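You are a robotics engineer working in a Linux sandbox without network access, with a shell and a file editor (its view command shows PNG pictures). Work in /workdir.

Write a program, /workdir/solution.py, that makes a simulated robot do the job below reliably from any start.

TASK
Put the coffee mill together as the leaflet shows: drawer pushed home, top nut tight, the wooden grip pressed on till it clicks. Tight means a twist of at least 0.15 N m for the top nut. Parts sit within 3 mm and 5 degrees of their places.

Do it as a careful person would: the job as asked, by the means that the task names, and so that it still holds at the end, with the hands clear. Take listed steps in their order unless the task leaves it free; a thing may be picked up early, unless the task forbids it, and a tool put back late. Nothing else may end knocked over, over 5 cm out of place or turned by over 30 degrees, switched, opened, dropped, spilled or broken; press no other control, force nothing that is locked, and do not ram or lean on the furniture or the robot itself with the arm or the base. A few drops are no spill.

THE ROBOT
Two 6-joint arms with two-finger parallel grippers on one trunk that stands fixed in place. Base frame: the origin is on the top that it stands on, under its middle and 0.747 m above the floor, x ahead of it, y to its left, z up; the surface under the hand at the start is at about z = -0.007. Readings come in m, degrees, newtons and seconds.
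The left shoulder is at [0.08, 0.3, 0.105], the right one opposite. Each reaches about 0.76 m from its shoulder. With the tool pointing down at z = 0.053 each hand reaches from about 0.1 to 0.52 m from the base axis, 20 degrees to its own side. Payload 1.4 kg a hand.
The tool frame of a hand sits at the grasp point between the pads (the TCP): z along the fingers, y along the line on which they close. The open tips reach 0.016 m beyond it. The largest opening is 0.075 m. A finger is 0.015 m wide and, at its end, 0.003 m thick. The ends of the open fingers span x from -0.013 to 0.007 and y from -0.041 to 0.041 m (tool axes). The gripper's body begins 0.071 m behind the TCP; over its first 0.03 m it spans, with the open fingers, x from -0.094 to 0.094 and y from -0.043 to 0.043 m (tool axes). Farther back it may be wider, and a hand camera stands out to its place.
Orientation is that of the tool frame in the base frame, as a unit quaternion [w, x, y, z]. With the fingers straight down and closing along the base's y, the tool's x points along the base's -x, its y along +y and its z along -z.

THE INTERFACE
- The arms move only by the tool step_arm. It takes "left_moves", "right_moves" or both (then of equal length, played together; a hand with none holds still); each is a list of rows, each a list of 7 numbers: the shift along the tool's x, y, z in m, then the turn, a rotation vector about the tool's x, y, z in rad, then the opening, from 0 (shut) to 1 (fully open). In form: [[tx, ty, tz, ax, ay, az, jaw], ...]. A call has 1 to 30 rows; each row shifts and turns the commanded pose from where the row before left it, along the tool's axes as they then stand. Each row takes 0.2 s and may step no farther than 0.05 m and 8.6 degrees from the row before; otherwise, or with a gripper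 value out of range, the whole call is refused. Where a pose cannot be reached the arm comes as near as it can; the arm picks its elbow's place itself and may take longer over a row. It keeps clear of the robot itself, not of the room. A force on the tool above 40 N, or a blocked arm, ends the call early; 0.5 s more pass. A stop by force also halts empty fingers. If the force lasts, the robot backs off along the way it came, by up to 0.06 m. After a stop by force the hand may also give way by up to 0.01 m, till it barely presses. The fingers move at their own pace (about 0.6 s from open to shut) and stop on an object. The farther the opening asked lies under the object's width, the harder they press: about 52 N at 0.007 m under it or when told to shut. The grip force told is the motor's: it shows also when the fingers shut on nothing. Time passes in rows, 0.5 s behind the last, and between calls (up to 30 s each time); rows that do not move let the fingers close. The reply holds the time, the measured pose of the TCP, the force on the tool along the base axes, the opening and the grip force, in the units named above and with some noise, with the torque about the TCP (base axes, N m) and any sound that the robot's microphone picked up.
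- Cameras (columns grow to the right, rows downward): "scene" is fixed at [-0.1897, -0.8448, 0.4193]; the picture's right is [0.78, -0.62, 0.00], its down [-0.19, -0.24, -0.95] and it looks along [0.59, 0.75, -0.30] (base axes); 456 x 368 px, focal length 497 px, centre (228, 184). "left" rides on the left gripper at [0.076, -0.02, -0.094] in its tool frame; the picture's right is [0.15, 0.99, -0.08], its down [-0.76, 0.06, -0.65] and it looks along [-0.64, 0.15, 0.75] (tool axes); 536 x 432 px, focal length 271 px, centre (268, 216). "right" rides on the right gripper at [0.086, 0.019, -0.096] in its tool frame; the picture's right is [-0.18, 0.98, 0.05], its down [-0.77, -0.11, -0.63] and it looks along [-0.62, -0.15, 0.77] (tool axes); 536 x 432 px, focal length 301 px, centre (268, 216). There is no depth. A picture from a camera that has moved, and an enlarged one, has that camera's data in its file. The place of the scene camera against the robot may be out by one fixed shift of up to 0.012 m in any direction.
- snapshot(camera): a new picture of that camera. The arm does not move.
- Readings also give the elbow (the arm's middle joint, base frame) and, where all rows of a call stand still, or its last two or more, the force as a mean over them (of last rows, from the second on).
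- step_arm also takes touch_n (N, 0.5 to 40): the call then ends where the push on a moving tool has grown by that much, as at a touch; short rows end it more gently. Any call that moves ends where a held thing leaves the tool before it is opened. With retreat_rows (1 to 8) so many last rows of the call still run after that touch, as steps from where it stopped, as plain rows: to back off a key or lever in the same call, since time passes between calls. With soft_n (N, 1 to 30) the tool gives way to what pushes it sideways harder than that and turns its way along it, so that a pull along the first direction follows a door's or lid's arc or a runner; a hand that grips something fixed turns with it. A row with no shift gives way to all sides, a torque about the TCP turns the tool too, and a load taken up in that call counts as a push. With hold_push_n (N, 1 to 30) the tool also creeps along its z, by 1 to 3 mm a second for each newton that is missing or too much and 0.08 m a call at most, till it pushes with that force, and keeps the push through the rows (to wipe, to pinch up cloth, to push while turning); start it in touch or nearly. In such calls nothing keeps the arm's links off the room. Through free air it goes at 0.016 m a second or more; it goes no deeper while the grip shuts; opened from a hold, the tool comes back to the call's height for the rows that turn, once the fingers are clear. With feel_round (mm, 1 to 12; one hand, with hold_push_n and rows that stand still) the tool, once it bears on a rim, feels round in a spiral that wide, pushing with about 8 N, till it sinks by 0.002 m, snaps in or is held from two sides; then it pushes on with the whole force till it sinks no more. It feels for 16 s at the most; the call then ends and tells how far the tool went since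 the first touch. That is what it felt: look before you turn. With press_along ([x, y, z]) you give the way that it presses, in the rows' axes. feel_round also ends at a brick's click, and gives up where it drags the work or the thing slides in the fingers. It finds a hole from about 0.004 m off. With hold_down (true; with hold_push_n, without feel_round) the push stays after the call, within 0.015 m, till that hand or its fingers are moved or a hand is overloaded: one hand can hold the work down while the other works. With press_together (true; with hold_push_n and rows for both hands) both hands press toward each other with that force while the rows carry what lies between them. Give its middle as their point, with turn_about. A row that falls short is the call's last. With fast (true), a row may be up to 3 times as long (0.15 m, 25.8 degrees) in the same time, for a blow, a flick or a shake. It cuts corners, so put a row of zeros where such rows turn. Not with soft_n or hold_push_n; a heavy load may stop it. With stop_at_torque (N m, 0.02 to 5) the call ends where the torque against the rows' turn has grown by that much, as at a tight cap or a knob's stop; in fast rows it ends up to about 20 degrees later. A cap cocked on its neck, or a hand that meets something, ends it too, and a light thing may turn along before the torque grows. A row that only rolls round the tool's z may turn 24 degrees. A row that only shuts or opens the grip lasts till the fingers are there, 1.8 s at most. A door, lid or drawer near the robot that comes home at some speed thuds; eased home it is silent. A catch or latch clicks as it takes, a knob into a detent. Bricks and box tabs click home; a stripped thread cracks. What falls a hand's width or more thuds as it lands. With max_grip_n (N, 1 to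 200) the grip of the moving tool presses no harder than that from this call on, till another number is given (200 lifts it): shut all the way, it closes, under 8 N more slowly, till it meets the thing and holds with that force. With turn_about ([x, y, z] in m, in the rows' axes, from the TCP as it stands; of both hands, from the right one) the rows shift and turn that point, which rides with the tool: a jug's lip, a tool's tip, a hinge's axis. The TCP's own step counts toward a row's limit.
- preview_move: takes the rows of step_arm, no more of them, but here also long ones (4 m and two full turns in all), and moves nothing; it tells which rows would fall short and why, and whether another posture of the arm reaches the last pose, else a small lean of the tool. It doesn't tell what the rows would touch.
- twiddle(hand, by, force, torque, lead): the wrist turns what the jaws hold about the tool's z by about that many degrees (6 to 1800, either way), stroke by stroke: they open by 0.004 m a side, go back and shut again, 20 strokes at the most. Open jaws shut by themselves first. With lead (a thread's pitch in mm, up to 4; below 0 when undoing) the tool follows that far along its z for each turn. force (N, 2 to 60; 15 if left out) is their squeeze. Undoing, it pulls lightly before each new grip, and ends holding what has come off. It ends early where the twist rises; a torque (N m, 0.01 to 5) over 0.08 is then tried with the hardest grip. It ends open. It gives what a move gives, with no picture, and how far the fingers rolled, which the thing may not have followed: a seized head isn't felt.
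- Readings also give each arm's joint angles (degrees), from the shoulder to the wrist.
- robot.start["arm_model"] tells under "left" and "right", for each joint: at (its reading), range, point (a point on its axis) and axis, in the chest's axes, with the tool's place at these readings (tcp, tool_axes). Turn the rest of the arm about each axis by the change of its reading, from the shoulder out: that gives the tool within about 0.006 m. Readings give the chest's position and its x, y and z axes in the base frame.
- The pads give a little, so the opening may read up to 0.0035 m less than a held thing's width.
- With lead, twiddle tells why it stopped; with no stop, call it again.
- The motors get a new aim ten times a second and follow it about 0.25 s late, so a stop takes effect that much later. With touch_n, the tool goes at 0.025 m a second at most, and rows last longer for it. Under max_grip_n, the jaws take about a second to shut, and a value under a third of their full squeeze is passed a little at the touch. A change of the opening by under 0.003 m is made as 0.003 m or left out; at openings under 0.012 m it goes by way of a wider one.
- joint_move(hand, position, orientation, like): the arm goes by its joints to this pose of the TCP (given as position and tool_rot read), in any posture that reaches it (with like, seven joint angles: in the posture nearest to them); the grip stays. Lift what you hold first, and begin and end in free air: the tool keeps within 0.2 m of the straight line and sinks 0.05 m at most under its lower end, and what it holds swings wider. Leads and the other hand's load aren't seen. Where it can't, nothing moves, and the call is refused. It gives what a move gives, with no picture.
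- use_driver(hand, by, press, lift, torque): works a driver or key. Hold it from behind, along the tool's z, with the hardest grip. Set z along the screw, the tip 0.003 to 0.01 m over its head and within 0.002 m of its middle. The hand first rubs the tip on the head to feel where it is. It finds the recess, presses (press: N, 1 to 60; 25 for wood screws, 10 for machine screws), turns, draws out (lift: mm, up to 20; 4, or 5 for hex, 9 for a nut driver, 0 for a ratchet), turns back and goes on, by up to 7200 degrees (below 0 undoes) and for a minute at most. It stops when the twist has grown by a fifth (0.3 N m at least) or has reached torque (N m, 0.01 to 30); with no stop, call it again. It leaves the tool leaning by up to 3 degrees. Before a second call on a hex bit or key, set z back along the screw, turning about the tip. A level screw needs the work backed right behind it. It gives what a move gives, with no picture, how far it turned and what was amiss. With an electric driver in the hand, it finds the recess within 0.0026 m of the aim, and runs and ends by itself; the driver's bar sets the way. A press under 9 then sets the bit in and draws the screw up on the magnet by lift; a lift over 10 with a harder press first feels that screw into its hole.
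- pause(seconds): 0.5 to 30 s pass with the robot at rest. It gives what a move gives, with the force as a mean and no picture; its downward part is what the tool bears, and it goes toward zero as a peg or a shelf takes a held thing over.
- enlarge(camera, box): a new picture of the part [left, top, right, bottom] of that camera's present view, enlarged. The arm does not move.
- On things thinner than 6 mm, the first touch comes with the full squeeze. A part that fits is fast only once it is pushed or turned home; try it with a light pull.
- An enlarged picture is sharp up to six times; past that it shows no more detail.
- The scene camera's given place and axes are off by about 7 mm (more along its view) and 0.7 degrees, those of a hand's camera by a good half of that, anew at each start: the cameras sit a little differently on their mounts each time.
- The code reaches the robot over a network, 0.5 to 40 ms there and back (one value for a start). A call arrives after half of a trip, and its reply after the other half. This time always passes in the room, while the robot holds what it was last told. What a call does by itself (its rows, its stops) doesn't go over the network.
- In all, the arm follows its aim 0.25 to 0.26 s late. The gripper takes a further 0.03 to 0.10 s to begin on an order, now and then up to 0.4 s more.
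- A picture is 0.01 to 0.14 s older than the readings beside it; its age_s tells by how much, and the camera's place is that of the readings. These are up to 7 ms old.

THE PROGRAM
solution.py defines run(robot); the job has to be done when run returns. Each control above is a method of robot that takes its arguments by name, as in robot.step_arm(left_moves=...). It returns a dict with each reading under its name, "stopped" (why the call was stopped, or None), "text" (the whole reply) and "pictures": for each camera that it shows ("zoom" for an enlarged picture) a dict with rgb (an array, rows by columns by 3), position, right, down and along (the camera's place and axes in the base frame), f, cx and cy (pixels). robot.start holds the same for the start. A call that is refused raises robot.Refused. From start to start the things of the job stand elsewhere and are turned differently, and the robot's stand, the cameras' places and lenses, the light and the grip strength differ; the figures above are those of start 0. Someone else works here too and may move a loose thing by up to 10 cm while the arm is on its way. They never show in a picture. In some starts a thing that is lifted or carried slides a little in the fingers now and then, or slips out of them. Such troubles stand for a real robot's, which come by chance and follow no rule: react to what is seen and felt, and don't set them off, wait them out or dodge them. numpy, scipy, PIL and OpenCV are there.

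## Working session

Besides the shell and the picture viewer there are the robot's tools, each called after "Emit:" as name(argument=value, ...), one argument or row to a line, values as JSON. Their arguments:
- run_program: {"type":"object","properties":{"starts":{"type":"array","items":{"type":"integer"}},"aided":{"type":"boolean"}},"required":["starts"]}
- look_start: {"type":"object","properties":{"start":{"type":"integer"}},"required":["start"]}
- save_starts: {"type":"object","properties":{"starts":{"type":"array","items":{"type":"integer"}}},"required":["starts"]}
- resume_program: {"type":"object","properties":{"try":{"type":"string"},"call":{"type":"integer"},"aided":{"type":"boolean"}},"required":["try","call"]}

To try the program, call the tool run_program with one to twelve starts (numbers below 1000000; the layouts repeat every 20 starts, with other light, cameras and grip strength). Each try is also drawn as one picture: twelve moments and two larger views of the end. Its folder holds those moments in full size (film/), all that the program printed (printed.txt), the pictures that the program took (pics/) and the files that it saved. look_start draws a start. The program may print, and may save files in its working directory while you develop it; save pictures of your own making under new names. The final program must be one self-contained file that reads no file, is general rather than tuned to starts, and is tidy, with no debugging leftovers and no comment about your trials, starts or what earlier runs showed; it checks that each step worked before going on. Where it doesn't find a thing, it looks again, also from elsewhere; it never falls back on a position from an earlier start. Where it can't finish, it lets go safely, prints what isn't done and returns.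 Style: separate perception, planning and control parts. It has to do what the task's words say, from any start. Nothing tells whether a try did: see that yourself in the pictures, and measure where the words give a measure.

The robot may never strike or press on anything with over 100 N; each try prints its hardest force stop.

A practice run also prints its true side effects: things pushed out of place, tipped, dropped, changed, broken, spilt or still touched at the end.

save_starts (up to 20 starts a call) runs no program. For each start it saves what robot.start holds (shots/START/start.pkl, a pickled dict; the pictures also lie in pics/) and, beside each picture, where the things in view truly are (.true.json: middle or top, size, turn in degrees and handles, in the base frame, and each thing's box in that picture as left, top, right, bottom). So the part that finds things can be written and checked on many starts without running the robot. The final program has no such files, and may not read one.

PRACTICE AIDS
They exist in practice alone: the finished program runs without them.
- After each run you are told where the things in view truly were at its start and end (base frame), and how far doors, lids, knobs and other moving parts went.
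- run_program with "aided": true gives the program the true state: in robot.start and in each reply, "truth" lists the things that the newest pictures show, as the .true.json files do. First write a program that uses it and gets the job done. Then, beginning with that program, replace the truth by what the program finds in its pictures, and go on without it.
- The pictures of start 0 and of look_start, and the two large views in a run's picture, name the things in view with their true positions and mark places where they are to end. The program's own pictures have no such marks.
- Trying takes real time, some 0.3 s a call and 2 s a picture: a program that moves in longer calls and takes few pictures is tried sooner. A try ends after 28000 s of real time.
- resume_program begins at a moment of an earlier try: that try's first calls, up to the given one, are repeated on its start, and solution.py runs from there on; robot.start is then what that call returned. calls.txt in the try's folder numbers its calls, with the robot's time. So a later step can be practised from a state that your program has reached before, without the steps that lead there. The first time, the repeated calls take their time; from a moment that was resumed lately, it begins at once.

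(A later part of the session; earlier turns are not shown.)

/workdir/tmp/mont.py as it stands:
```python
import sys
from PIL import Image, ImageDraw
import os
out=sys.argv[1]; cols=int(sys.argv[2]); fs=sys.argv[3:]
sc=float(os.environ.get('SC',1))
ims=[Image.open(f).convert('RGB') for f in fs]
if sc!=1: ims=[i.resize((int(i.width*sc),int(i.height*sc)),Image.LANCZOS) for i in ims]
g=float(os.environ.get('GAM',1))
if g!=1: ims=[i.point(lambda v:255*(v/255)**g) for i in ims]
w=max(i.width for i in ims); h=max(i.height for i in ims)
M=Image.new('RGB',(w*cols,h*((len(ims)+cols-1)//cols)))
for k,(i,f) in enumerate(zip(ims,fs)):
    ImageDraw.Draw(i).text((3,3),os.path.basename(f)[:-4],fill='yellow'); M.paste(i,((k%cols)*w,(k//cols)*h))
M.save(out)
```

Emit:
run_program(
  starts=[175,176,177,178,179,180],
)

```text
start 175: the program ran to its end; ended at 1627 s after 1094 calls; force stops 0; side effects: none; picture: runs/073_start175/film.png
truly, at the start (base frame, m): mill body middle [0.333, -0.074, 0.046], turned -100.0 degrees; mill drawer middle [0.116, -0.084, 0.011], turned -57.0 degrees; burr shaft middle [0.284, -0.215, 0.07], turned 90.0 degrees; ring burr middle [0.417, -0.314, 0.004], turned 89.0 degrees; copper hopper middle [0.406, 0.192, 0.024], turned 138.0 degrees; hopper lid middle [0.319, 0.104, 0.005], turned -96.0 degrees; thrust collar middle [0.197, 0.001, -0.001], turned -55.0 degrees; crank middle [0.173, -0.273, 0.007], turned 21.0 degrees; top nut middle [0.375, -0.177, 0.003], turned -96.0 degrees; crank grip middle [0.256, -0.315, 0.006], turned 19.0 degrees; tube cap middle [0.342, 0.332, 0.002], turned -74.0 degrees; tube cap middle [0.382, 0.385, 0.002], turned -84.0 degrees; tube cap middle [0.482, 0.34, 0.002], turned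 -68.0 degrees; burr holder middle [0.284, -0.215, 0.006], turned -109.0 degrees; tube cap middle [0.436, 0.44, 0.002], turned -112.0 degrees; tube cap middle [0.339, 0.437, 0.002], turned -109.0 degrees
truly, at the end (base frame, m): mill body middle [0.328, 0.0, 0.046], turned -165.0 degrees; mill drawer middle [0.325, 0.013, 0.023], turned -165.0 degrees; copper hopper middle [0.328, 0.001, 0.115], turned 138.0 degrees; hopper lid middle [0.328, 0.001, 0.151], turned -24.0 degrees; thrust collar middle [0.328, 0.001, 0.168], turned -102.0 degrees; crank middle [0.288, -0.01, 0.187], turned -165.0 degrees; top nut middle [0.327, 0.0, 0.194], turned -112.0 degrees; crank grip middle [0.247, -0.02, 0.199], turned 6.0 degrees; tube cap middle [0.223, 0.325, 0.002], turned -132.0 degrees; tube cap middle [0.342, 0.332, 0.002], turned -74.0 degrees; burr holder middle [0.286, -0.215, 0.006], turned -109.0 degrees; tube cap middle [0.231, 0.429, 0.002], turned -119.0 degrees; tube cap middle [0.382, 0.385, 0.002], turned -84.0 degrees; tube cap middle [0.339, 0.437, 0.002], turned -109.0 degrees; tube cap middle [0.482, 0.34, 0.002], turned -68.0 degrees; scrap tray middle [0.305, -0.605, 0.012], turned -95.0 degrees
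To put the crank on: an arm was stopped in row 5 (left hand): the held thing left the tool; the commanded pose is now the measured one.
To put the nut on: an arm was stopped in row 6 (right hand): the held thing left the tool; the commanded pose is now the measured one.
To put the grip on: the grip has shifted.
The mill is put together.

start 176: the program ran to its end; ended at 1405 s after 934 calls; force stops 0; side effects: none; picture: runs/073_start176/film.png
truly, at the start (base frame, m): mill body middle [0.365, 0.199, 0.047], turned 83.0 degrees; mill drawer middle [0.188, 0.179, 0.013], turned 0.0 degrees; burr shaft middle [0.406, 0.034, 0.072], turned -75.0 degrees; ring burr middle [0.328, 0.019, 0.006], turned -151.0 degrees; copper hopper middle [0.211, 0.361, 0.026], turned -69.0 degrees; hopper lid middle [0.369, 0.324, 0.007], turned -161.0 degrees; thrust collar middle [0.382, -0.123, 0.001], turned -64.0 degrees; crank middle [0.351, -0.225, 0.009], turned 172.0 degrees; top nut middle [0.204, 0.082, 0.005], turned -16.0 degrees; crank grip middle [0.314, -0.102, 0.008], turned -81.0 degrees; scrap tray middle [0.451, -0.458, 0.014], turned -125.0 degrees; tube cap middle [0.389, 0.495, 0.004], turned -80.0 degrees; tube cap middle [0.308, 0.493, 0.004], turned -102.0 degrees; leaflet middle [0.575, 0.068, 0.119], turned -86.0 degrees; water filter middle [0.282, -0.687, 0.094], turned -30.0 degrees; filter housing middle [0.33, -0.725, 0.097], turned -30.0 degrees
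truly, at the end (base frame, m): mill body middle [0.253, -0.045, 0.047], turned 165.0 degrees; mill drawer middle [0.257, -0.032, 0.025], turned 165.0 degrees; copper hopper middle [0.253, -0.043, 0.117], turned -71.0 degrees; hopper lid middle [0.253, -0.043, 0.153], turned -149.0 degrees; thrust collar middle [0.253, -0.044, 0.17], turned -13.0 degrees; crank middle [0.214, -0.034, 0.189], turned 166.0 degrees; top nut middle [0.253, -0.044, 0.196], turned 113.0 degrees; crank grip middle [0.174, -0.024, 0.201], turned -106.0 degrees; scrap tray middle [0.451, -0.458, 0.014], turned -125.0 degrees; burr holder middle [0.405, 0.035, 0.008], turned -80.0 degrees; centring cap middle [0.33, -0.725, 0.143], turned -30.0 degrees; filter housing middle [0.33, -0.725, 0.097], turned -30.0 degrees; leaflet middle [0.575, 0.068, 0.119], turned -86.0 degrees
To put the drawer in: the ring isn't where it was.
The mill is put together.

start 177: the program ran to its end; ended at 1690 s after 1116 calls; force stops 0; side effects: none; picture: runs/073_start177/film.png
truly, at the start (base frame, m): mill body middle [0.405, 0.039, 0.051], turned -12.0 degrees; mill drawer middle [0.253, 0.088, 0.016], turned 84.0 degrees; burr shaft middle [0.446, -0.152, 0.076], turned 141.0 degrees; copper hopper middle [0.231, 0.19, 0.029], turned -103.0 degrees; hopper lid middle [0.372, 0.242, 0.009], turned 4.0 degrees; thrust collar middle [0.302, -0.112, 0.003], turned -164.0 degrees; crank middle [0.525, -0.336, 0.012], turned -84.0 degrees; top nut middle [0.386, -0.297, 0.007], turned -78.0 degrees; crank grip middle [0.295, -0.184, 0.011], turned 167.0 degrees; tube cap middle [0.359, 0.36, 0.007], turned -142.0 degrees; tube cap middle [0.472, 0.355, 0.007], turned -79.0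 degrees; tube cap middle [0.367, 0.429, 0.007], turned -41.0 degrees; tube cap middle [0.3, 0.398, 0.007], turned -152.0 degrees; burr holder middle [0.446, -0.152, 0.011], turned -97.0 degrees; tube cap middle [0.484, 0.441, 0.007], turned -119.0 degrees; tube cap middle [0.548, 0.398, 0.007], turned -122.0 degrees
truly, at the end (base frame, m): mill body middle [0.291, -0.001, 0.051], turned -62.0 degrees; mill drawer middle [0.279, -0.007, 0.028], turned -62.0 degrees; copper hopper middle [0.291, 0.0, 0.121], turned -141.0 degrees; hopper lid middle [0.291, 0.001, 0.158], turned -128.0 degrees; thrust collar middle [0.291, 0.001, 0.174], turned 95.0 degrees; crank middle [0.309, -0.035, 0.195], turned -62.0 degrees; top nut middle [0.29, 0.002, 0.201], turned -81.0 degrees; crank grip middle [0.329, -0.072, 0.208], turned 73.0 degrees; tube cap middle [0.359, 0.36, 0.007], turned -142.0 degrees; tube cap middle [0.472, 0.355, 0.007], turned -79.0 degrees; burr holder middle [0.445, -0.152, 0.011], turned -96.0 degrees; tube cap middle [0.548, 0.398, 0.007], turned -122.0 degrees; scrap tray middle [0.381, -0.58, 0.015], turned -92.0 degrees
To put the drawer in: an arm was stopped in row 9 (left hand): the held thing left the tool; the commanded pose is now the measured one.
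To put the grip on: the mill has shifted.
The mill is put together.

start 178: the program ran to its end; ended at 1923 s after 1255 calls; force stops 0; side effects: none; picture: runs/073_start178/film.png
truly, at the start (base frame, m): mill body middle [0.393, 0.045, 0.045], turned 43.0 degrees; mill drawer middle [0.223, 0.158, 0.011], turned -17.0 degrees; burr shaft middle [0.433, -0.167, 0.069], turned -64.0 degrees; ring burr middle [0.42, -0.093, 0.004], turned 32.0 degrees; copper hopper middle [0.55, 0.294, 0.024], turned 156.0 degrees; hopper lid middle [0.396, 0.246, 0.005], turned 45.0 degrees; thrust collar middle [0.509, -0.369, -0.001], turned 96.0 degrees; crank middle [0.379, -0.371, 0.007], turned 42.0 degrees; top nut middle [0.343, -0.256, 0.003], turned -28.0 degrees; crank grip middle [0.294, -0.108, 0.006], turned -170.0 degrees; tube cap middle [0.445, 0.338, 0.002], turned -60.0 degrees; tube cap middle [0.344, 0.356, 0.002], turned -111.0 degrees; tube cap middle [0.293, 0.323, 0.002], turned -124.0 degrees; tube cap middle [0.392, 0.424, 0.002], turned -84.0 degrees; burr holder middle [0.433, -0.167, 0.006], turned -110.0 degrees; tube cap middle [0.506, 0.385, 0.002], turned -91.0 degrees
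truly, at the end (base frame, m): mill body middle [0.383, 0.042, 0.045], turned -62.0 degrees; mill drawer middle [0.359, -0.302, 0.011], turned -62.0 degrees; copper hopper middle [0.383, 0.042, 0.112], turned 171.0 degrees; hopper lid middle [0.384, 0.042, 0.148], turned -35.0 degrees; thrust collar middle [0.384, 0.041, 0.164], turned 139.0 degrees; crank middle [0.404, 0.006, 0.182], turned -61.0 degrees; top nut middle [0.385, 0.041, 0.189], turned -26.0 degrees; crank grip middle [0.423, -0.029, 0.194], turned -157.0 degrees; tube cap middle [0.293, 0.323, 0.002], turned -124.0 degrees; tube cap middle [0.344, 0.356, 0.002], turned -111.0 degrees; tube cap middle [0.278, 0.428, 0.002], turned -84.0 degrees; tube cap middle [0.392, 0.424, 0.002], turned -84.0 degrees; tube cap middle [0.445, 0.338, 0.002], turned -60.0 degrees; burr holder middle [0.435, -0.167, 0.006], turned -110.0 degrees; tube cap middle [0.506, 0.385, 0.002], turned -91.0 degrees; tube cap middle [0.482, 0.446, 0.002], turned -81.0 degrees
To put the shaft on: the mill isn't where it was.
To check that the drawer is home: the drawer isn't where it was.
To check that the drawer is home: neither arm can get at it.
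To check that the drawer is home: neither arm can get at it.
To check that the drawer is home: neither arm can get at it.
To check that the drawer is home: neither arm can get at it.
To check that the drawer is home: neither arm can get at it.
To check that the drawer is home: neither arm can get at it.
To check that the drawer is home: neither arm can get at it.
To check that the drawer is home: neither arm can get at it.
Giving up: it didn't work in 9 attempts.
Not done: check that the drawer is home.

start 179: the program ran to its end; ended at 1359 s after 954 calls; force stops 0; side effects: none; picture: runs/073_start179/film.png
truly, at the start (base frame, m): mill body middle [0.409, 0.109, 0.046], turned 152.0 degrees; mill drawer middle [0.206, 0.061, 0.012], turned 177.0 degrees; burr shaft middle [0.327, -0.161, 0.071], turned -32.0 degrees; ring burr middle [0.336, -0.264, 0.005], turned -175.0 degrees; copper hopper middle [0.192, 0.244, 0.025], turned 170.0 degrees; hopper lid middle [0.343, 0.26, 0.005], turned 118.0 degrees; thrust collar middle [0.124, -0.203, 0.0], turned 125.0 degrees; crank middle [0.33, -0.041, 0.008], turned -15.0 degrees; top nut middle [0.476, -0.266, 0.003], turned -85.0 degrees; crank grip middle [0.4, -0.233, 0.007], turned -71.0 degrees; tube cap middle [0.373, 0.353, 0.003], turned -79.0 degrees; tube cap middle [0.363, 0.411, 0.003], turned -114.0 degrees; burr holder middle [0.327, -0.161, 0.007], turned -101.0 degrees; tube cap middle [0.434, 0.466, 0.003], turned -144.0 degrees; tube cap middle [0.525, 0.477, 0.003], turned -125.0 degrees; tube cap middle [0.471, 0.526, 0.003], turned -117.0 degrees
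truly, at the end (base frame, m): mill body middle [0.277, 0.019, 0.046], turned -122.0 degrees; mill drawer middle [0.266, 0.026, 0.024], turned -122.0 degrees; copper hopper middle [0.277, 0.019, 0.116], turned -148.0 degrees; hopper lid middle [0.277, 0.018, 0.152], turned 177.0 degrees; thrust collar middle [0.277, 0.018, 0.168], turned -142.0 degrees; crank middle [0.255, -0.016, 0.188], turned -122.0 degrees; top nut middle [0.276, 0.019, 0.194], turned 158.0 degrees; crank grip middle [0.233, -0.051, 0.2], turned -141.0 degrees; tube cap middle [0.373, 0.353, 0.003], turned -79.0 degrees; tube cap middle [0.363, 0.411, 0.003], turned -114.0 degrees; burr holder middle [0.33, -0.159, 0.007], turned -101.0 degrees; tube cap middle [0.372, 0.514, 0.003], turned -67.0 degrees; tube cap middle [0.434, 0.466, 0.003], turned -144.0 degrees; scrap tray middle [0.301, -0.587, 0.012], turned -59.0 degrees; tube cap middle [0.471, 0.526, 0.003], turned -117.0 degrees; tube cap middle [0.525, 0.477, 0.003], turned -125.0 degrees
To put the crank on: the crank isn't where it was.
The mill is put together.

start 180: the program ran to its end; ended at 1436 s after 970 calls; force stops 0; side effects: none; picture: runs/073_start180/film.png
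truly, at the start (base frame, m): mill body middle [0.412, -0.075, 0.045], turned 159.0 degrees; mill drawer middle [0.343, 0.163, 0.01], turned -42.0 degrees; burr shaft middle [0.37, -0.214, 0.069], turned -174.0 degrees; ring burr middle [0.233, -0.014, 0.003], turned 36.0 degrees; copper hopper middle [0.199, 0.221, 0.024], turned -7.0 degrees; hopper lid middle [0.43, 0.118, 0.004], turned -86.0 degrees; thrust collar middle [0.252, -0.242, -0.002], turned 132.0 degrees; crank middle [0.547, -0.366, 0.007], turned 50.0 degrees; top nut middle [0.186, -0.192, 0.002], turned -6.0 degrees; crank grip middle [0.44, -0.197, 0.005], turned -75.0 degrees; tube cap middle [0.43, 0.337, 0.001], turned -117.0 degrees; tube cap middle [0.35, 0.349, 0.001], turned -94.0 degrees; burr holder middle [0.37, -0.214, 0.005], turned -82.0 degrees; tube cap middle [0.472, 0.397, 0.001], turned -89.0 degrees; tube cap middle [0.358, 0.425, 0.001], turned -103.0 degrees; tube cap middle [0.418, 0.435, 0.001], turned -97.0 degrees
truly, at the end (base frame, m): mill body middle [0.301, -0.018, 0.045], turned -120.0 degrees; mill drawer middle [0.29, -0.012, 0.022], turned -119.0 degrees; copper hopper middle [0.3, -0.017, 0.114], turned 49.0 degrees; hopper lid middle [0.3, -0.016, 0.15], turned -28.0 degrees; thrust collar middle [0.3, -0.016, 0.166], turned -131.0 degrees; crank middle [0.279, -0.051, 0.186], turned -119.0 degrees; top nut middle [0.299, -0.016, 0.192], turned -87.0 degrees; crank grip middle [0.259, -0.087, 0.198], turned 51.0 degrees; tube cap middle [0.235, 0.353, 0.001], turned -117.0 degrees; tube cap middle [0.35, 0.349, 0.001], turned -94.0 degrees; burr holder middle [0.37, -0.214, 0.005], turned -82.0 degrees; tube cap middle [0.215, 0.449, 0.001], turned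 -136.0 degrees; tube cap middle [0.358, 0.425, 0.001], turned -103.0 degrees; tube cap middle [0.43, 0.337, 0.001], turned -117.0 degrees; tube cap middle [0.418, 0.435, 0.001], turned -97.0 degrees; tube cap middle [0.472, 0.397, 0.001], turned -89.0 degrees
To put the drawer in: the ring isn't where it was.
To put the grip on: the grip has shifted.
The mill is put together.
```

View /workdir/runs/073_start178/film.png

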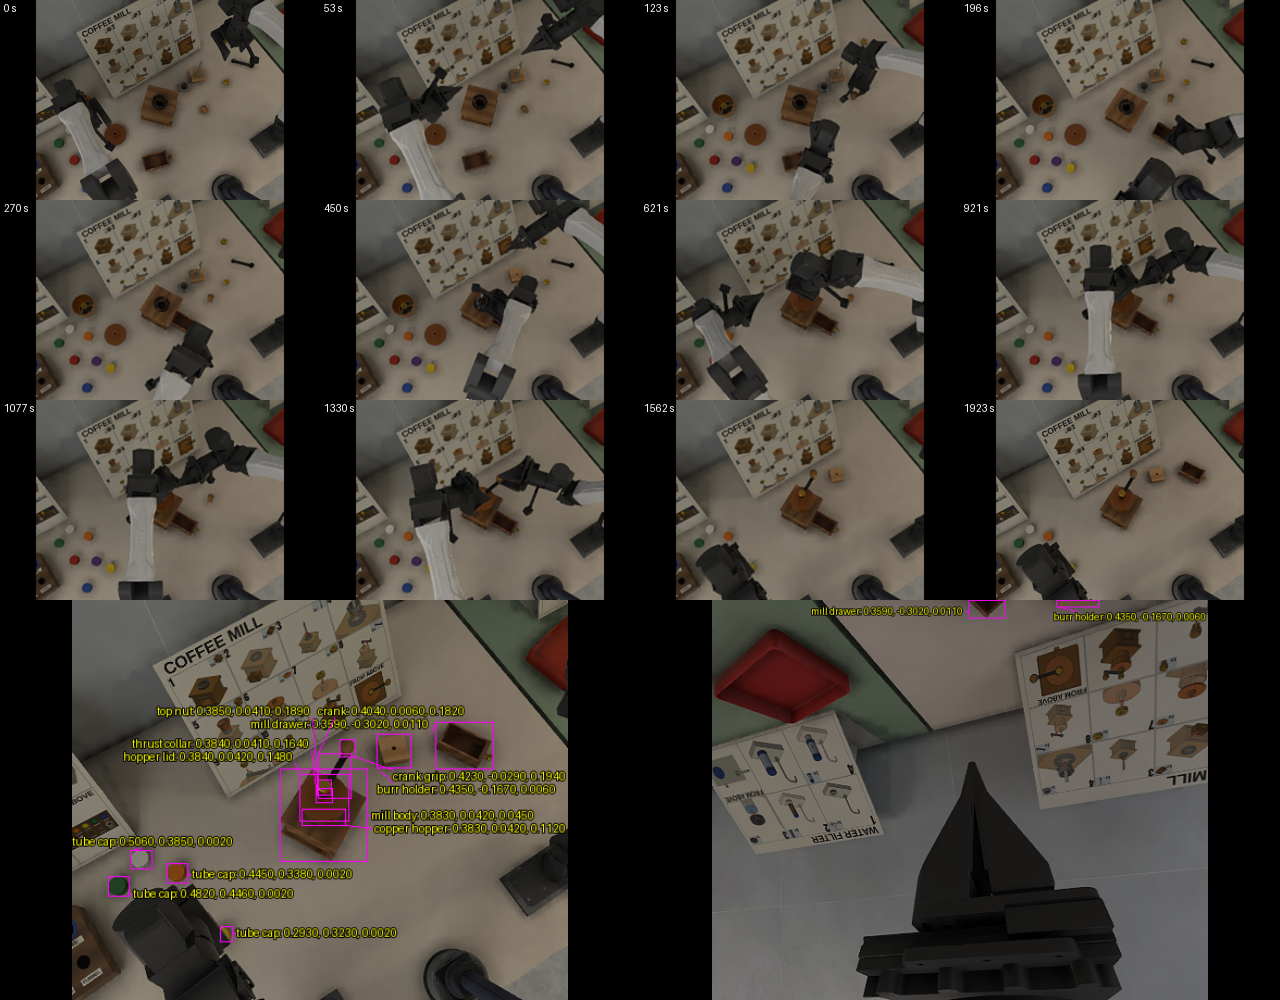

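```bash
cd /workdir && cp solution.py tmp/solution_073.py && rm -rf tmp/src_073 && cp -r src tmp/src_073 && ls runs/073_start178 && ls runs/073_start178/pics | wc -l && ls runs/073_start178/film && cat src/70_job.py
```

```text
calls.txt
film
film.png
pics
printed.txt
solution.py
836
00_0s.png
01_53s.png
02_123s.png
03_196s.png
04_270s.png
05_450s.png
06_621s.png
07_921s.png
08_1077s.png
09_1330s.png
10_1562s.png
11_1923s.png
# ---------------------------------------------------------------------------
# The job
# ---------------------------------------------------------------------------

ATTEMPTS = 9
EASY_ENOUGH = 4.0  # a transfer that costs more is worth setting the part down somewhere better first
AWKWARD_CLAMP = 2.3  # if squeezing the grip on costs more, the crank is turned elsewhere first
CRANK_AS_DRAWN = 0.0  # the leaflet shows it pointing to the right, seen from the drawer
DRAWER_ENTRY = [(100.5, 3.3), (96, 3.3), (94, 0), (91, 1)]  # out and up (mm): against the lintel, onto the sill, in
DRAWER_BALANCE = 38.5  # mm; a drawer that is let go farther out tips down
YAW_SEARCH = {"ring": 4 * DEG, "crank": 12 * DEG}  # how far to turn a keyed part that doesn't drop in
LET_GO = {name: (2.6, 6.5) for name in SEATED} | {  # from how high (mm) a part may sink home: at first, and at last
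    "ring": (5, 6), "nut": (2, 2.5)}
SNUG, TIGHT = 0.13, 0.37  # N m
TIGHT_ENOUGH = 0.26  # N m; where the fingers slip on the nut, stroke after stroke, before it feels tight
LIGHT_SQUEEZE = 15  # N
HUB_TOP = (0, 0, 11.2)  # mm, on the crank
NUT_WIDTH, NUT_TRAVEL, NUT_DROP = 23 * MM, 7 * MM, 0.27 * MM  # the drop is that of one stroke


class Assembly(Handler):
    """The leaflet's steps. Each one raises Trouble unless it has seen or felt that it worked."""

    def steps(self):
        mounting = {name: (f"put the {name} on", self.mount, name) for name in SEATED}
        return [("put the drawer in", self.insert_drawer), ("push the drawer home", self.push_drawer),
                *list(mounting.values())[:-1], ("tighten the nut", self.tighten_nut), mounting["grip"],
                ("press the grip till it clicks", self.press_grip),
                ("point the crank as drawn", self.point_crank, CRANK_AS_DRAWN),
                ("check that the drawer is home", self.push_drawer)]

    def attempt(self, title, step, *arguments):
        self.doubted.clear()
        for count in range(ATTEMPTS):
            dbg_mark(self, title)  #DBG
            try:
                self.planner.whim = 0.5 * max(count - 1, 0)
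                if count:
                    self.recover()
                if count in (3, 6):
                    self.put_down()
                if self.scene.lost:
                    self.find_lost()
                if count in (3, 6):
                    self.review()
                return step(*arguments)
            except Trouble as trouble:
                print(f"To {title}: {trouble}.")
                dbg("TROUBLE", trouble)  #DBG
        raise Trouble(f"it didn't work in {ATTEMPTS} attempts")

    def put_down(self):
        """Sets down whatever is held, if there is a place for it."""
        site = aligned(settled(self.parts["mill"]), UP)
        for name in self.held_parts():
            with contextlib.suppress(Trouble):
                move = self.planner.mill_move(site) if name == "mill" else self.planner.aside(name, site)
                self.carry(name, planned(move))

    def finish(self):
        """Takes both hands away, empty."""
        with contextlib.suppress(Trouble):
            self.recover()
        self.put_down()
        for arm in self.arms * 2:
            with contextlib.suppress(Trouble):
                self.park(arm)

    # Making room

    def make_room(self):
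        """Brings the mill to where both arms can work on it, and moves the parts that are in the way there."""
        fixed = {"holder", "shaft"}
        for _ in range(10):
            site, in_way = self.planner.site(fixed)
            held = self.held_parts()
            name = [*held, *in_way, "mill"][0]
            if name != "mill":
                move = self.planner.aside(name, site)
                self.carry(name, move) if move else fixed.add(name)
            elif held or not np.allclose(site, self.parts["mill"].pose):
                self.carry(name, planned(self.planner.mill_move(site)))
            else:
                return

    def plan_fitting(self, name):
        """The transfer to a part's place; if that is awkward, the part is first set down where it is easier."""
        for _ in range(3):
            transfer = self.planner.fitting(name)
            if transfer and (transfer.cost < EASY_ENOUGH or len(self.scene.group(name)) > 1):
                return transfer
            move = self.planner.aside(name, self.parts["mill"].pose)
            if move is None or transfer and transfer.cost < move.cost:
                return planned(transfer)
            self.carry(name, move)
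        return planned(self.planner.fitting(name))

    # The drawer

    def drawer_out(self):
        return drawer_out(self.parts["mill"], self.parts["drawer"].pose)

    def front(self):
        return self.parts["mill"].point([(x, -56, z) for x in (-45, 0, 45) for z in (15, 60)])

    def insert_drawer(self):
        rig, mill, drawer = self.rig, self.parts["mill"], self.parts["drawer"]
        if drawer in self.scene.stack:
            return
        if "drawer" not in self.held_parts():
            self.make_room()
        transfer = self.plan_fitting("drawer")
        arm = transfer.arm
        self.fetch("drawer", transfer, self.front())
        self.sight(arm, mill.corners())
        rig.slide(arm, drawer_pose(mill, 108, 3) @ inverse(arm.hold))
        for entry in [[(104, 3.5)]] + [DRAWER_ENTRY] * 4:
            self.sight(arm, self.front())
            dbg("out", self.drawer_out(), dbg_true("drawer"))  #DBG
            if self.drawer_out() < DRAWER_LENGTH - 2:
                break
            for out, up in entry:
                self.bring(arm, drawer_pose(mill, out, up), (0, DRAWER_LENGTH, 16), spread(1, 0.7, 1, 1),
                           tries=12 if out > 100 else 2)
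        for out in (70, 34, 30):
            rig.slide(arm, drawer_pose(mill, out, 1.5) @ inverse(arm.hold), 4 * MM)
            self.sight(arm, self.front())
            dbg("out", self.drawer_out(), out, dbg_true("drawer"))  #DBG
            if self.drawer_out() > out + 10:
                raise Trouble("the drawer is stuck")
            if self.drawer_out() < DRAWER_BALANCE:
                break
        self.release(arm)
        self.scene.stack.append(drawer)

    def push_drawer(self):
        mill, drawer = self.parts["mill"], self.parts["drawer"]
        self.insert_drawer()
        for force in (1.5, 3, 5, None):
            push = planned(self.planner.push())
            arm, helper = push.arm, self.planner.other(push.arm)
            self.rig.withdraw(arm)
            self.watch(arm, push.stations, self.front())
            self.inspect(helper, "drawer")
            dbg("out", self.drawer_out(), dbg_true("drawer"))  #DBG
            if self.drawer_out() < 1.2:
                return
            if force is None:
                raise Trouble("the drawer doesn't go home")
            self.enter(arm, push.stations, push.width)
            self.inspect(arm, "drawer")
            raised = misplacement("drawer", self.parts)[1] / MM
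            way = drawer_pose(mill, [self.drawer_out() + 8, 0, -2], [raised, 0, 0]) @ push.grasp
            self.rig.slide(arm, way[0])
            self.rig.trim(arm, way[0], way[0, :3, 3], spread(1.2, 2, 2, 2))
            self.rig.slide(arm, way[1], 3 * MM)
            arm.force = force * mill.pose[:3, 1]
            self.rig.slide(arm, way[2], 1 * MM)
            self.rig.relax(arm)
            drawer.pose = drawer_pose(mill, 0)

    # The parts on the shaft

    def inspect(self, arm, name, **scan):
        """Refines the pose of a part on the mill."""
        body = self.parts[name]
        if not refit_mounted(self.scene, name, self.views(arm, body.corners(1.3)), **scan):
            raise self.scene.lose(name)

    def mount(self, name):
        body, mill = self.parts[name], self.parts["mill"]
        if body in self.scene.stack:
            return
        if name == "crank":
            self.find_flats()
        if name == "grip":
            self.find_crank()
        transfer = self.plan_fitting(name)
        arm, yaw = transfer.arm, yaw_on(mill, transfer.stations[-1])
        self.fetch(name, transfer, self.around_gate(name))
        for station in transfer.stations[1:-1]:
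            self.rig.slide(arm, station @ inverse(arm.hold))
        self.seat(arm, name, yaw)
        self.release(arm)
        self.inspect(arm, name)
        dbg("placed", name, np.array(misplacement(name, self.parts)) / [MM, MM, DEG], dbg_true(name))  #DBG
        if not in_place(name, self.parts):
            raise Trouble(f"the {name} doesn't sit right")
        self.scene.stack.append(body)

    def around_gate(self, name):
        _, target, point = GATES[name]
        point, reach = ((0, 0, SEAT_TOP + 15), 0.04) if target == "mill" else (point, 0.02)
        return self.parts[target].point(point) + box_corners((-reach, reach), (-reach, reach), (-0.02, 0.005))

    def seat(self, arm, name, yaw):
        """Lowers the held part till it is seen to rest in its place."""
        for count, offset in enumerate((0, 0, 1, -1, 2, -2) if name in YAW_SEARCH else (0, 0, 0, 0)):
            turned = yaw + offset * YAW_SEARCH.get(name, 0)
            if self.over_gate(name) > -5 * MM:
                self.thread(arm, name, turned)
            else:
                higher = lifted(place_for(name, self.parts, turned), misplacement(name, self.parts)[1] + 3 * MM)
                self.rig.slide(arm, higher @ inverse(arm.hold), 3 * MM)
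                self.bring(arm, higher, (0, 0, GATES[name][0]), spread(0.6, 1.5, 0.8, 1.5))
            if self.over_gate(name) < -2 * MM:
                if not self.sink(arm, name, turned):
                    self.jiggle(arm, name, turned)
                    self.sink(arm, name, turned)
            self.sight(arm, self.around_gate(name))
            self.rig.relax(arm)
            dbg("seat", name, np.array(misplacement(name, self.parts)) / [MM, MM, DEG], dbg_true(name))  #DBG
            if misplacement(name, self.parts)[1] < np.interp(count, (0, 2), LET_GO[name]) * MM:
                return
        raise Trouble(f"the {name} doesn't go down")

    def over_gate(self, name):
        return (self.parts[name].pose - gate_for(name, self.parts, 0))[2, 3]

    def thread(self, arm, name, yaw):
        """Lines the held part up just over its gate, and swings it through with the shoulder alone."""
        body, mouth = arm.load, (0, 0, GATES[name][0])
        for height in (42 * MM, 7 * MM) if name == "shaft" and self.over_gate(name) > 0.04 else (7 * MM,):
            self.sight(arm, self.around_gate(name))
            pose = lifted(gate_for(name, self.parts, yaw), height)
            if norm(pose[:3, 3] - body.pose[:3, 3]) > 6 * MM:
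                self.rig.slide(arm, pose @ inverse(arm.hold))
            self.bring(arm, pose, mouth, spread(1.5, 2.5, 1, 1))
        self.sight(arm, self.around_gate(name))
        arc = arm.slopes(body.point(mouth))[:3, 1]
        pose = shift(arc / arc[2] * 2.5 * MM) @ gate_for(name, self.parts, yaw)
        self.bring(arm, pose, mouth, spread(0.45, 1.5, 0.8, 1), on_arc=True)
        self.rig.drive({arm: np.linspace(arm.q, arm.q - SHOULDER * (self.over_gate(name) + 6 * MM) / arc[2], 5)[1:]})
        dbg("gate", (body.pose - gate_for(name, self.parts, yaw))[:3, 3] / MM, dbg_true(name))  #DBG

    def sink(self, arm, name, yaw):
        """Slides the held part down for as long as it goes, and leaves it lightly pressed; tells whether it is down."""
        place = place_for(name, self.parts, yaw)
        while True:
            before = misplacement(name, self.parts)[1]
            height = max(before - 16 * MM, -5 * MM)
            self.rig.slide(arm, lifted(place, height) @ inverse(arm.hold), 3 * MM)
            dbg("down", (arm.load.pose - place)[:3, 3] / MM)  #DBG
            after = misplacement(name, self.parts)[1]
            if height < -4 * MM or before - after < 9 * MM:
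                return after < LET_GO[name][0] * MM

    def jiggle(self, arm, name, yaw):
        """Rubs the held part round in small circles on whatever it has caught on."""
        self.rig.relax(arm)
        dbg("TEXT", "jiggle")  #DBG
        place = lifted(place_for(name, self.parts, yaw), misplacement(name, self.parts)[1] - 4 * MM)
        angles = np.linspace(0, 6 * np.pi, 25)
        sizes = np.interp(angles, np.array([0, 3, 5, 6]) * np.pi, [0.3, 1, 1, 0])
        poses = (shift(apply(turn(2, angles), [3.5 * MM, 0, 0]) * sizes[:, None]) @ place
                 @ turn(2, 2 * YAW_SEARCH.get(name, 0) * np.sin(angles / 3)))
        path = arm.joints_at(poses @ inverse(arm.hold))
        self.rig.drive({arm: np.vstack([arm.q, path[joint_room(path) > 0]])})

    def find_flats(self):
        """Finds how the hexagon at the top of the shaft is turned."""
        points = self.parts["shaft"].point(box_corners((-12, 12), (-12, 12), (112, 142)))
        if not refit_flats(self.scene, self.close_up(points, 0.17, 30 * DEG)):
            raise self.scene.lose("mill")
        dbg("flats", yaw_on(self.parts["mill"], self.parts["shaft"].pose) / DEG % 60, dbg_true("shaft"))  #DBG

    # The nut and the grip

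    def find_crank(self):
        if not refit_crank(self.scene, self.close_up(all_round(self.parts["crank"]), 0.24, 35 * DEG)):
            raise self.scene.lose("crank")
        dbg("crank", yaw_on(self.parts["mill"], self.parts["crank"].pose) / DEG, dbg_true("crank"))  #DBG

    def reach_nut(self, work):
        self.enter(work.arm, work.way, opening_for(NUT_WIDTH))
        self.inspect(work.arm, "nut")
        self.rig.slide(work.arm, work.tools(self.parts["nut"], 0))

    def grip_nut(self, arm, tool, squeeze):
        self.rig.trim(arm, tool, apply(tool, PAD), spread(1.2, 1.2, 1.5, 3), tries=6)
        self.rig.set_gap(arm, 0, squeeze)
        if abs(arm.gap - NUT_WIDTH * self.parts["nut"].scale) > 2.5 * MM:
            raise Trouble("the fingers missed the nut")

    def tighten_nut(self):
        """One hand stands in the crank's way; the other turns the nut, stroke by stroke, till its twist is high."""
        self.mount("nut")
        self.find_crank()
        rig, nut, work = self.rig, self.parts["nut"], planned(self.planner.nut_work())
        arm, helper = work.arm, self.planner.other(work.arm)
        self.enter(helper, work.post)
        rig.slide(helper, work.post[1])
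        self.reach_nut(work)
        friction, twists = self.stroke(work, 0), [0] * 6
        while min(twists[-2:]) < TIGHT and min(twists[-3:]) < TIGHT_ENOUGH:
            if len(twists) > 50:
                raise Trouble("the nut doesn't get tight")
            firm = twists[-1] > SNUG or misplacement("nut", self.parts)[1] < 1.2 * MM - NUT_TRAVEL
            twists.append(self.stroke(work, FULL_SQUEEZE if firm else LIGHT_SQUEEZE, friction))
            if twists[-1] < TIGHT_ENOUGH:
                nut.pose = lifted(nut.pose, -NUT_DROP)
            if len(twists) == 8:
                refit_crank(self.scene, self.views(arm, all_round(self.parts["crank"])))
            if len(twists) % 4 == 0 or firm:
                refit_mounted(self.scene, "nut", self.views(arm, nut.corners(1.6)))
            dbg("stroke", len(twists) - 6, twists[-1], np.array(misplacement("nut", self.parts)) / [MM, MM, DEG], dbg_true("nut"), friction)  #DBG
        for name in SPINDLE[:-1]:
            self.parts[name].pose = place_for(name, self.parts, yaw_on(self.parts["mill"], self.parts[name].pose))
        nut.pose = lifted(nut.pose, -NUT_TRAVEL)
        self.find_crank()
        self.inspect(arm, "nut")
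        dbg("placed", "nut", np.array(misplacement("nut", self.parts)) / [MM, MM, DEG], dbg_true("nut"))  #DBG
        dbg("TEXT", "nutgap %.1f" % ((nut.pose[2, 3] - self.parts["crank"].point(HUB_TOP)[2]) / MM))  #DBG
        if nut.pose[2, 3] > self.parts["crank"].point(HUB_TOP)[2] + 2 * MM:
            raise Trouble("the nut is stuck before it is down")

    def stroke(self, work, squeeze, friction=0.0):
        """Turns the hand back, grips the nut, turns it and lets go; returns the twist beyond the wrist's friction.

        A light grip slips before the mill is dragged round, and with no grip it is the friction itself that is felt.
        """
        rig, arm, helper, nut = self.rig, work.arm, self.planner.other(work.arm), self.parts["nut"]
        tools = work.tools(nut, STROKE)
        path = arm.joints_at(tools)
        rig.drive({arm: path[norm(path - arm.q, axis=1).argmin()::-1]})
        if squeeze:
            self.grip_nut(arm, tools[0], squeeze)
        twists = []
        with contextlib.suppress(Slip):
            for leg in np.linspace(path[:-1], path[1:], 4, axis=1) if squeeze == FULL_SQUEEZE else [path]:
                rig.drive({arm: np.vstack([leg[1:], leg[[-1, -1, -1]]]), helper: helper.joints_at(work.post[[1, 1]])})
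                twists.append(rig.twist(arm) - friction)
                if squeeze == FULL_SQUEEZE: dbg("hard", len(twists), twists[-1], rig.twist(helper), arm.gap / MM, dbg_true("nut"), dbg_true("crank"))  #DBG
                if twists[-1] > TIGHT:
                    break
                helper.force = max(twists[-1], 0) / POST_RADIUS * apply(turn(2, work.azimuth), [0, 1, 0])
                arm.force = -helper.force  # between them the hands bear the twist, so that the mill isn't shoved
        rig.relax(arm, helper)
        rig.set_gap(arm, opening_for(NUT_WIDTH))
        return max(twists, default=1.5 * SNUG)

    def press_grip(self):
        """Squeezes the grip and the crank's end together between the fingers, so that the mill bears nothing."""
        self.mount("grip")
        if getattr(self.planner.clamp(), "cost", np.inf) > AWKWARD_CLAMP:
            self.point_crank(yaw_on(self.parts["mill"], self.parts["crank"].pose) - 60 * DEG)
        rig, clamp = self.rig, planned(self.planner.clamp())
        arm, crank = clamp.arm, self.parts["crank"]
        rig.withdraw(arm)
        self.watch(arm, clamp.stations, self.parts["grip"].corners())
        self.enter(arm, clamp.stations, FULL_GAP)
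        self.inspect(arm, "grip")
        tool = crank.pose @ clamp.grasp
        rig.slide(arm, tool)
        rig.trim(arm, tool, apply(tool, PAD), spread(1.2, 1.2, 2, 2))
        clicks = rig.clicks
        for squeeze in (10, 25, 45, FULL_SQUEEZE):
            rig.set_gap(arm, 0, squeeze)
            dbg("squeeze", squeeze, arm.gap / MM / crank.scale, rig.clicks)  #DBG
            if rig.clicks > clicks:
                break
        home = rig.clicks > clicks or 41.5 * MM < arm.gap / crank.scale < 43 * MM
        rig.set_gap(arm, FULL_GAP)
        rig.withdraw(arm)
        self.inspect(arm, "grip")
        if not home or not in_place("grip", self.parts):
            raise Trouble("the grip didn't click home")

    def point_crank(self, yaw):
        """Turns the spindle on by its tight nut till the crank has this yaw against the mill, and centres it."""
        rig, (mill, crank, nut) = self.rig, (self.parts[name] for name in ("mill", "crank", "nut"))
        work = planned(cheapest(self.planner.nut_turns()))
        arm, points, angle = work.arm, np.vstack([all_round(crank), mill.corners()]), 0
        self.watch(arm, np.concatenate([work.way, work.tools(nut, np.r_[STROKE, 0])]), points, 35 * DEG)
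        self.reach_nut(work)
        for leeway in (1, 1, 1, 1, 1, 1.3, 1.6, 2, 2):
            if not refit_finished(self.scene, self.views(arm, points)):
                raise Trouble("the crank is out of sight")
            to_go = (yaw_on(mill, crank.pose) - yaw + 10 * DEG) % (2 * np.pi) - 10 * DEG
            inward = (mill.pose[:3, 3] - nut.middle()) * [1, 1, 0]
            dbg("point", to_go / DEG, -inward @ mill.pose[:3, :2] / MM, dbg_true("crank"), dbg_true("nut"))  #DBG
            if abs(to_go) < leeway * 0.8 * DEG and norm(inward) < leeway * 1.5 * MM:
                return
            last, angle = angle, min(to_go, np.ptp(STROKE))
            rig.swivel(arm, nut.middle(), (last + angle) / 2)
            self.grip_nut(arm, work.tools(nut, angle / 2), LIGHT_SQUEEZE)
            goal = shift(inward) @ rig.swivel(arm, nut.middle(), -angle)
            rig.trim(arm, goal, nut.middle(), spread(0.7, 2, 3, 0.4), tries=8)
            rig.relax(arm)
            rig.set_gap(arm, opening_for(NUT_WIDTH))
            for name in ("crank", "grip"):
                self.parts[name].pose = about(nut.middle(), turn(2, -angle)) @ self.parts[name].pose
        raise Trouble("the crank doesn't follow the nut")


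def planned(plan):
    if plan is None:
        raise Trouble("neither arm can get at it")
    return plan


def run(robot):
    job = Assembly(robot)
    to_do = job.steps()
    try:
        job.survey()
        while to_do:
            job.attempt(*to_do[0])
            del to_do[0]
    except (Trouble, robot.Refused) as trouble:
        print(f"Giving up: {trouble}.")
    if job.scene.room is not None:
        job.finish()
    print("Not done: " + "; ".join(step[0] for step in to_do) + "." if to_do else "The mill is put together.")
```

```bash
cd /workdir && SC=1 python3 tmp/mont.py tmp/m.png 2 runs/073_start178/film/04_270s.png runs/073_start178/film/05_450s.png runs/073_start178/film/10_1562s.png runs/073_start178/film/11_1923s.png && awk '{print}' runs/073_start178/calls.txt | sed -n 165,260p | cut -c1-110
```

```text
165 194.1 s step_arm
166 195.0 s step_arm
167 195.9 s step_arm
168 196.8 s step_arm
169 196.9 s enlarge
170 196.9 s enlarge
171 198.9 s step_arm
172 198.9 s enlarge
173 198.9 s enlarge
174 201.4 s step_arm
175 201.5 s enlarge
176 201.5 s enlarge
177 203.6 s step_arm
178 204.7 s step_arm
179 207.1 s step_arm
180 208.6 s step_arm
181 214.8 s step_arm
182 214.8 s enlarge
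183 214.8 s enlarge
184 217.1 s step_arm
185 218.2 s step_arm
186 218.2 s enlarge
187 218.2 s enlarge
188 220.8 s step_arm
189 221.7 s step_arm
190 222.7 s step_arm
191 226.0 s step_arm
192 228.8 s step_arm
193 229.8 s step_arm
194 231.3 s step_arm
195 232.4 s step_arm
196 235.1 s step_arm
197 235.1 s enlarge
198 237.2 s step_arm
199 238.4 s step_arm
200 238.4 s enlarge
201 238.4 s enlarge
202 240.4 s step_arm
203 242.0 s step_arm
204 243.9 s step_arm
205 244.8 s step_arm
206 245.8 s step_arm
207 246.9 s step_arm
208 250.1 s step_arm
209 250.1 s enlarge
210 250.1 s enlarge
211 253.7 s step_arm
212 253.7 s enlarge
213 254.8 s step_arm
214 258.2 s step_arm
215 262.6 s step_arm
216 267.4 s step_arm
217 267.4 s snapshot
218 270.2 s step_arm
219 270.2 s snapshot
220 275.6 s step_arm
221 275.6 s snapshot
222 281.0 s step_arm
223 285.8 s step_arm
224 285.9 s snapshot
225 288.8 s step_arm
226 288.9 s snapshot
227 293.9 s step_arm
228 293.9 s snapshot
229 300.3 s step_arm
230 307.7 s step_arm
231 311.9 s step_arm
232 311.9 s enlarge
233 311.9 s enlarge
234 314.5 s step_arm
235 314.6 s enlarge
236 314.6 s enlarge
237 319.7 s step_arm
238 320.8 s step_arm
239 320.8 s enlarge
240 320.9 s enlarge
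241 321.0 s snapshot
242 321.0 s snapshot
243 322.0 s step_arm
244 324.6 s step_arm
245 324.6 s enlarge
246 324.6 s enlarge
247 325.7 s step_arm
248 326.6 s step_arm
249 328.4 s step_arm
250 330.3 s step_arm
251 330.3 s enlarge
252 330.3 s enlarge
253 333.9 s step_arm
254 333.9 s enlarge
255 333.9 s enlarge
256 335.1 s step_arm
257 336.0 s step_arm
258 336.0 s enlarge
259 336.0 s enlarge
260 338.2 s step_arm
```

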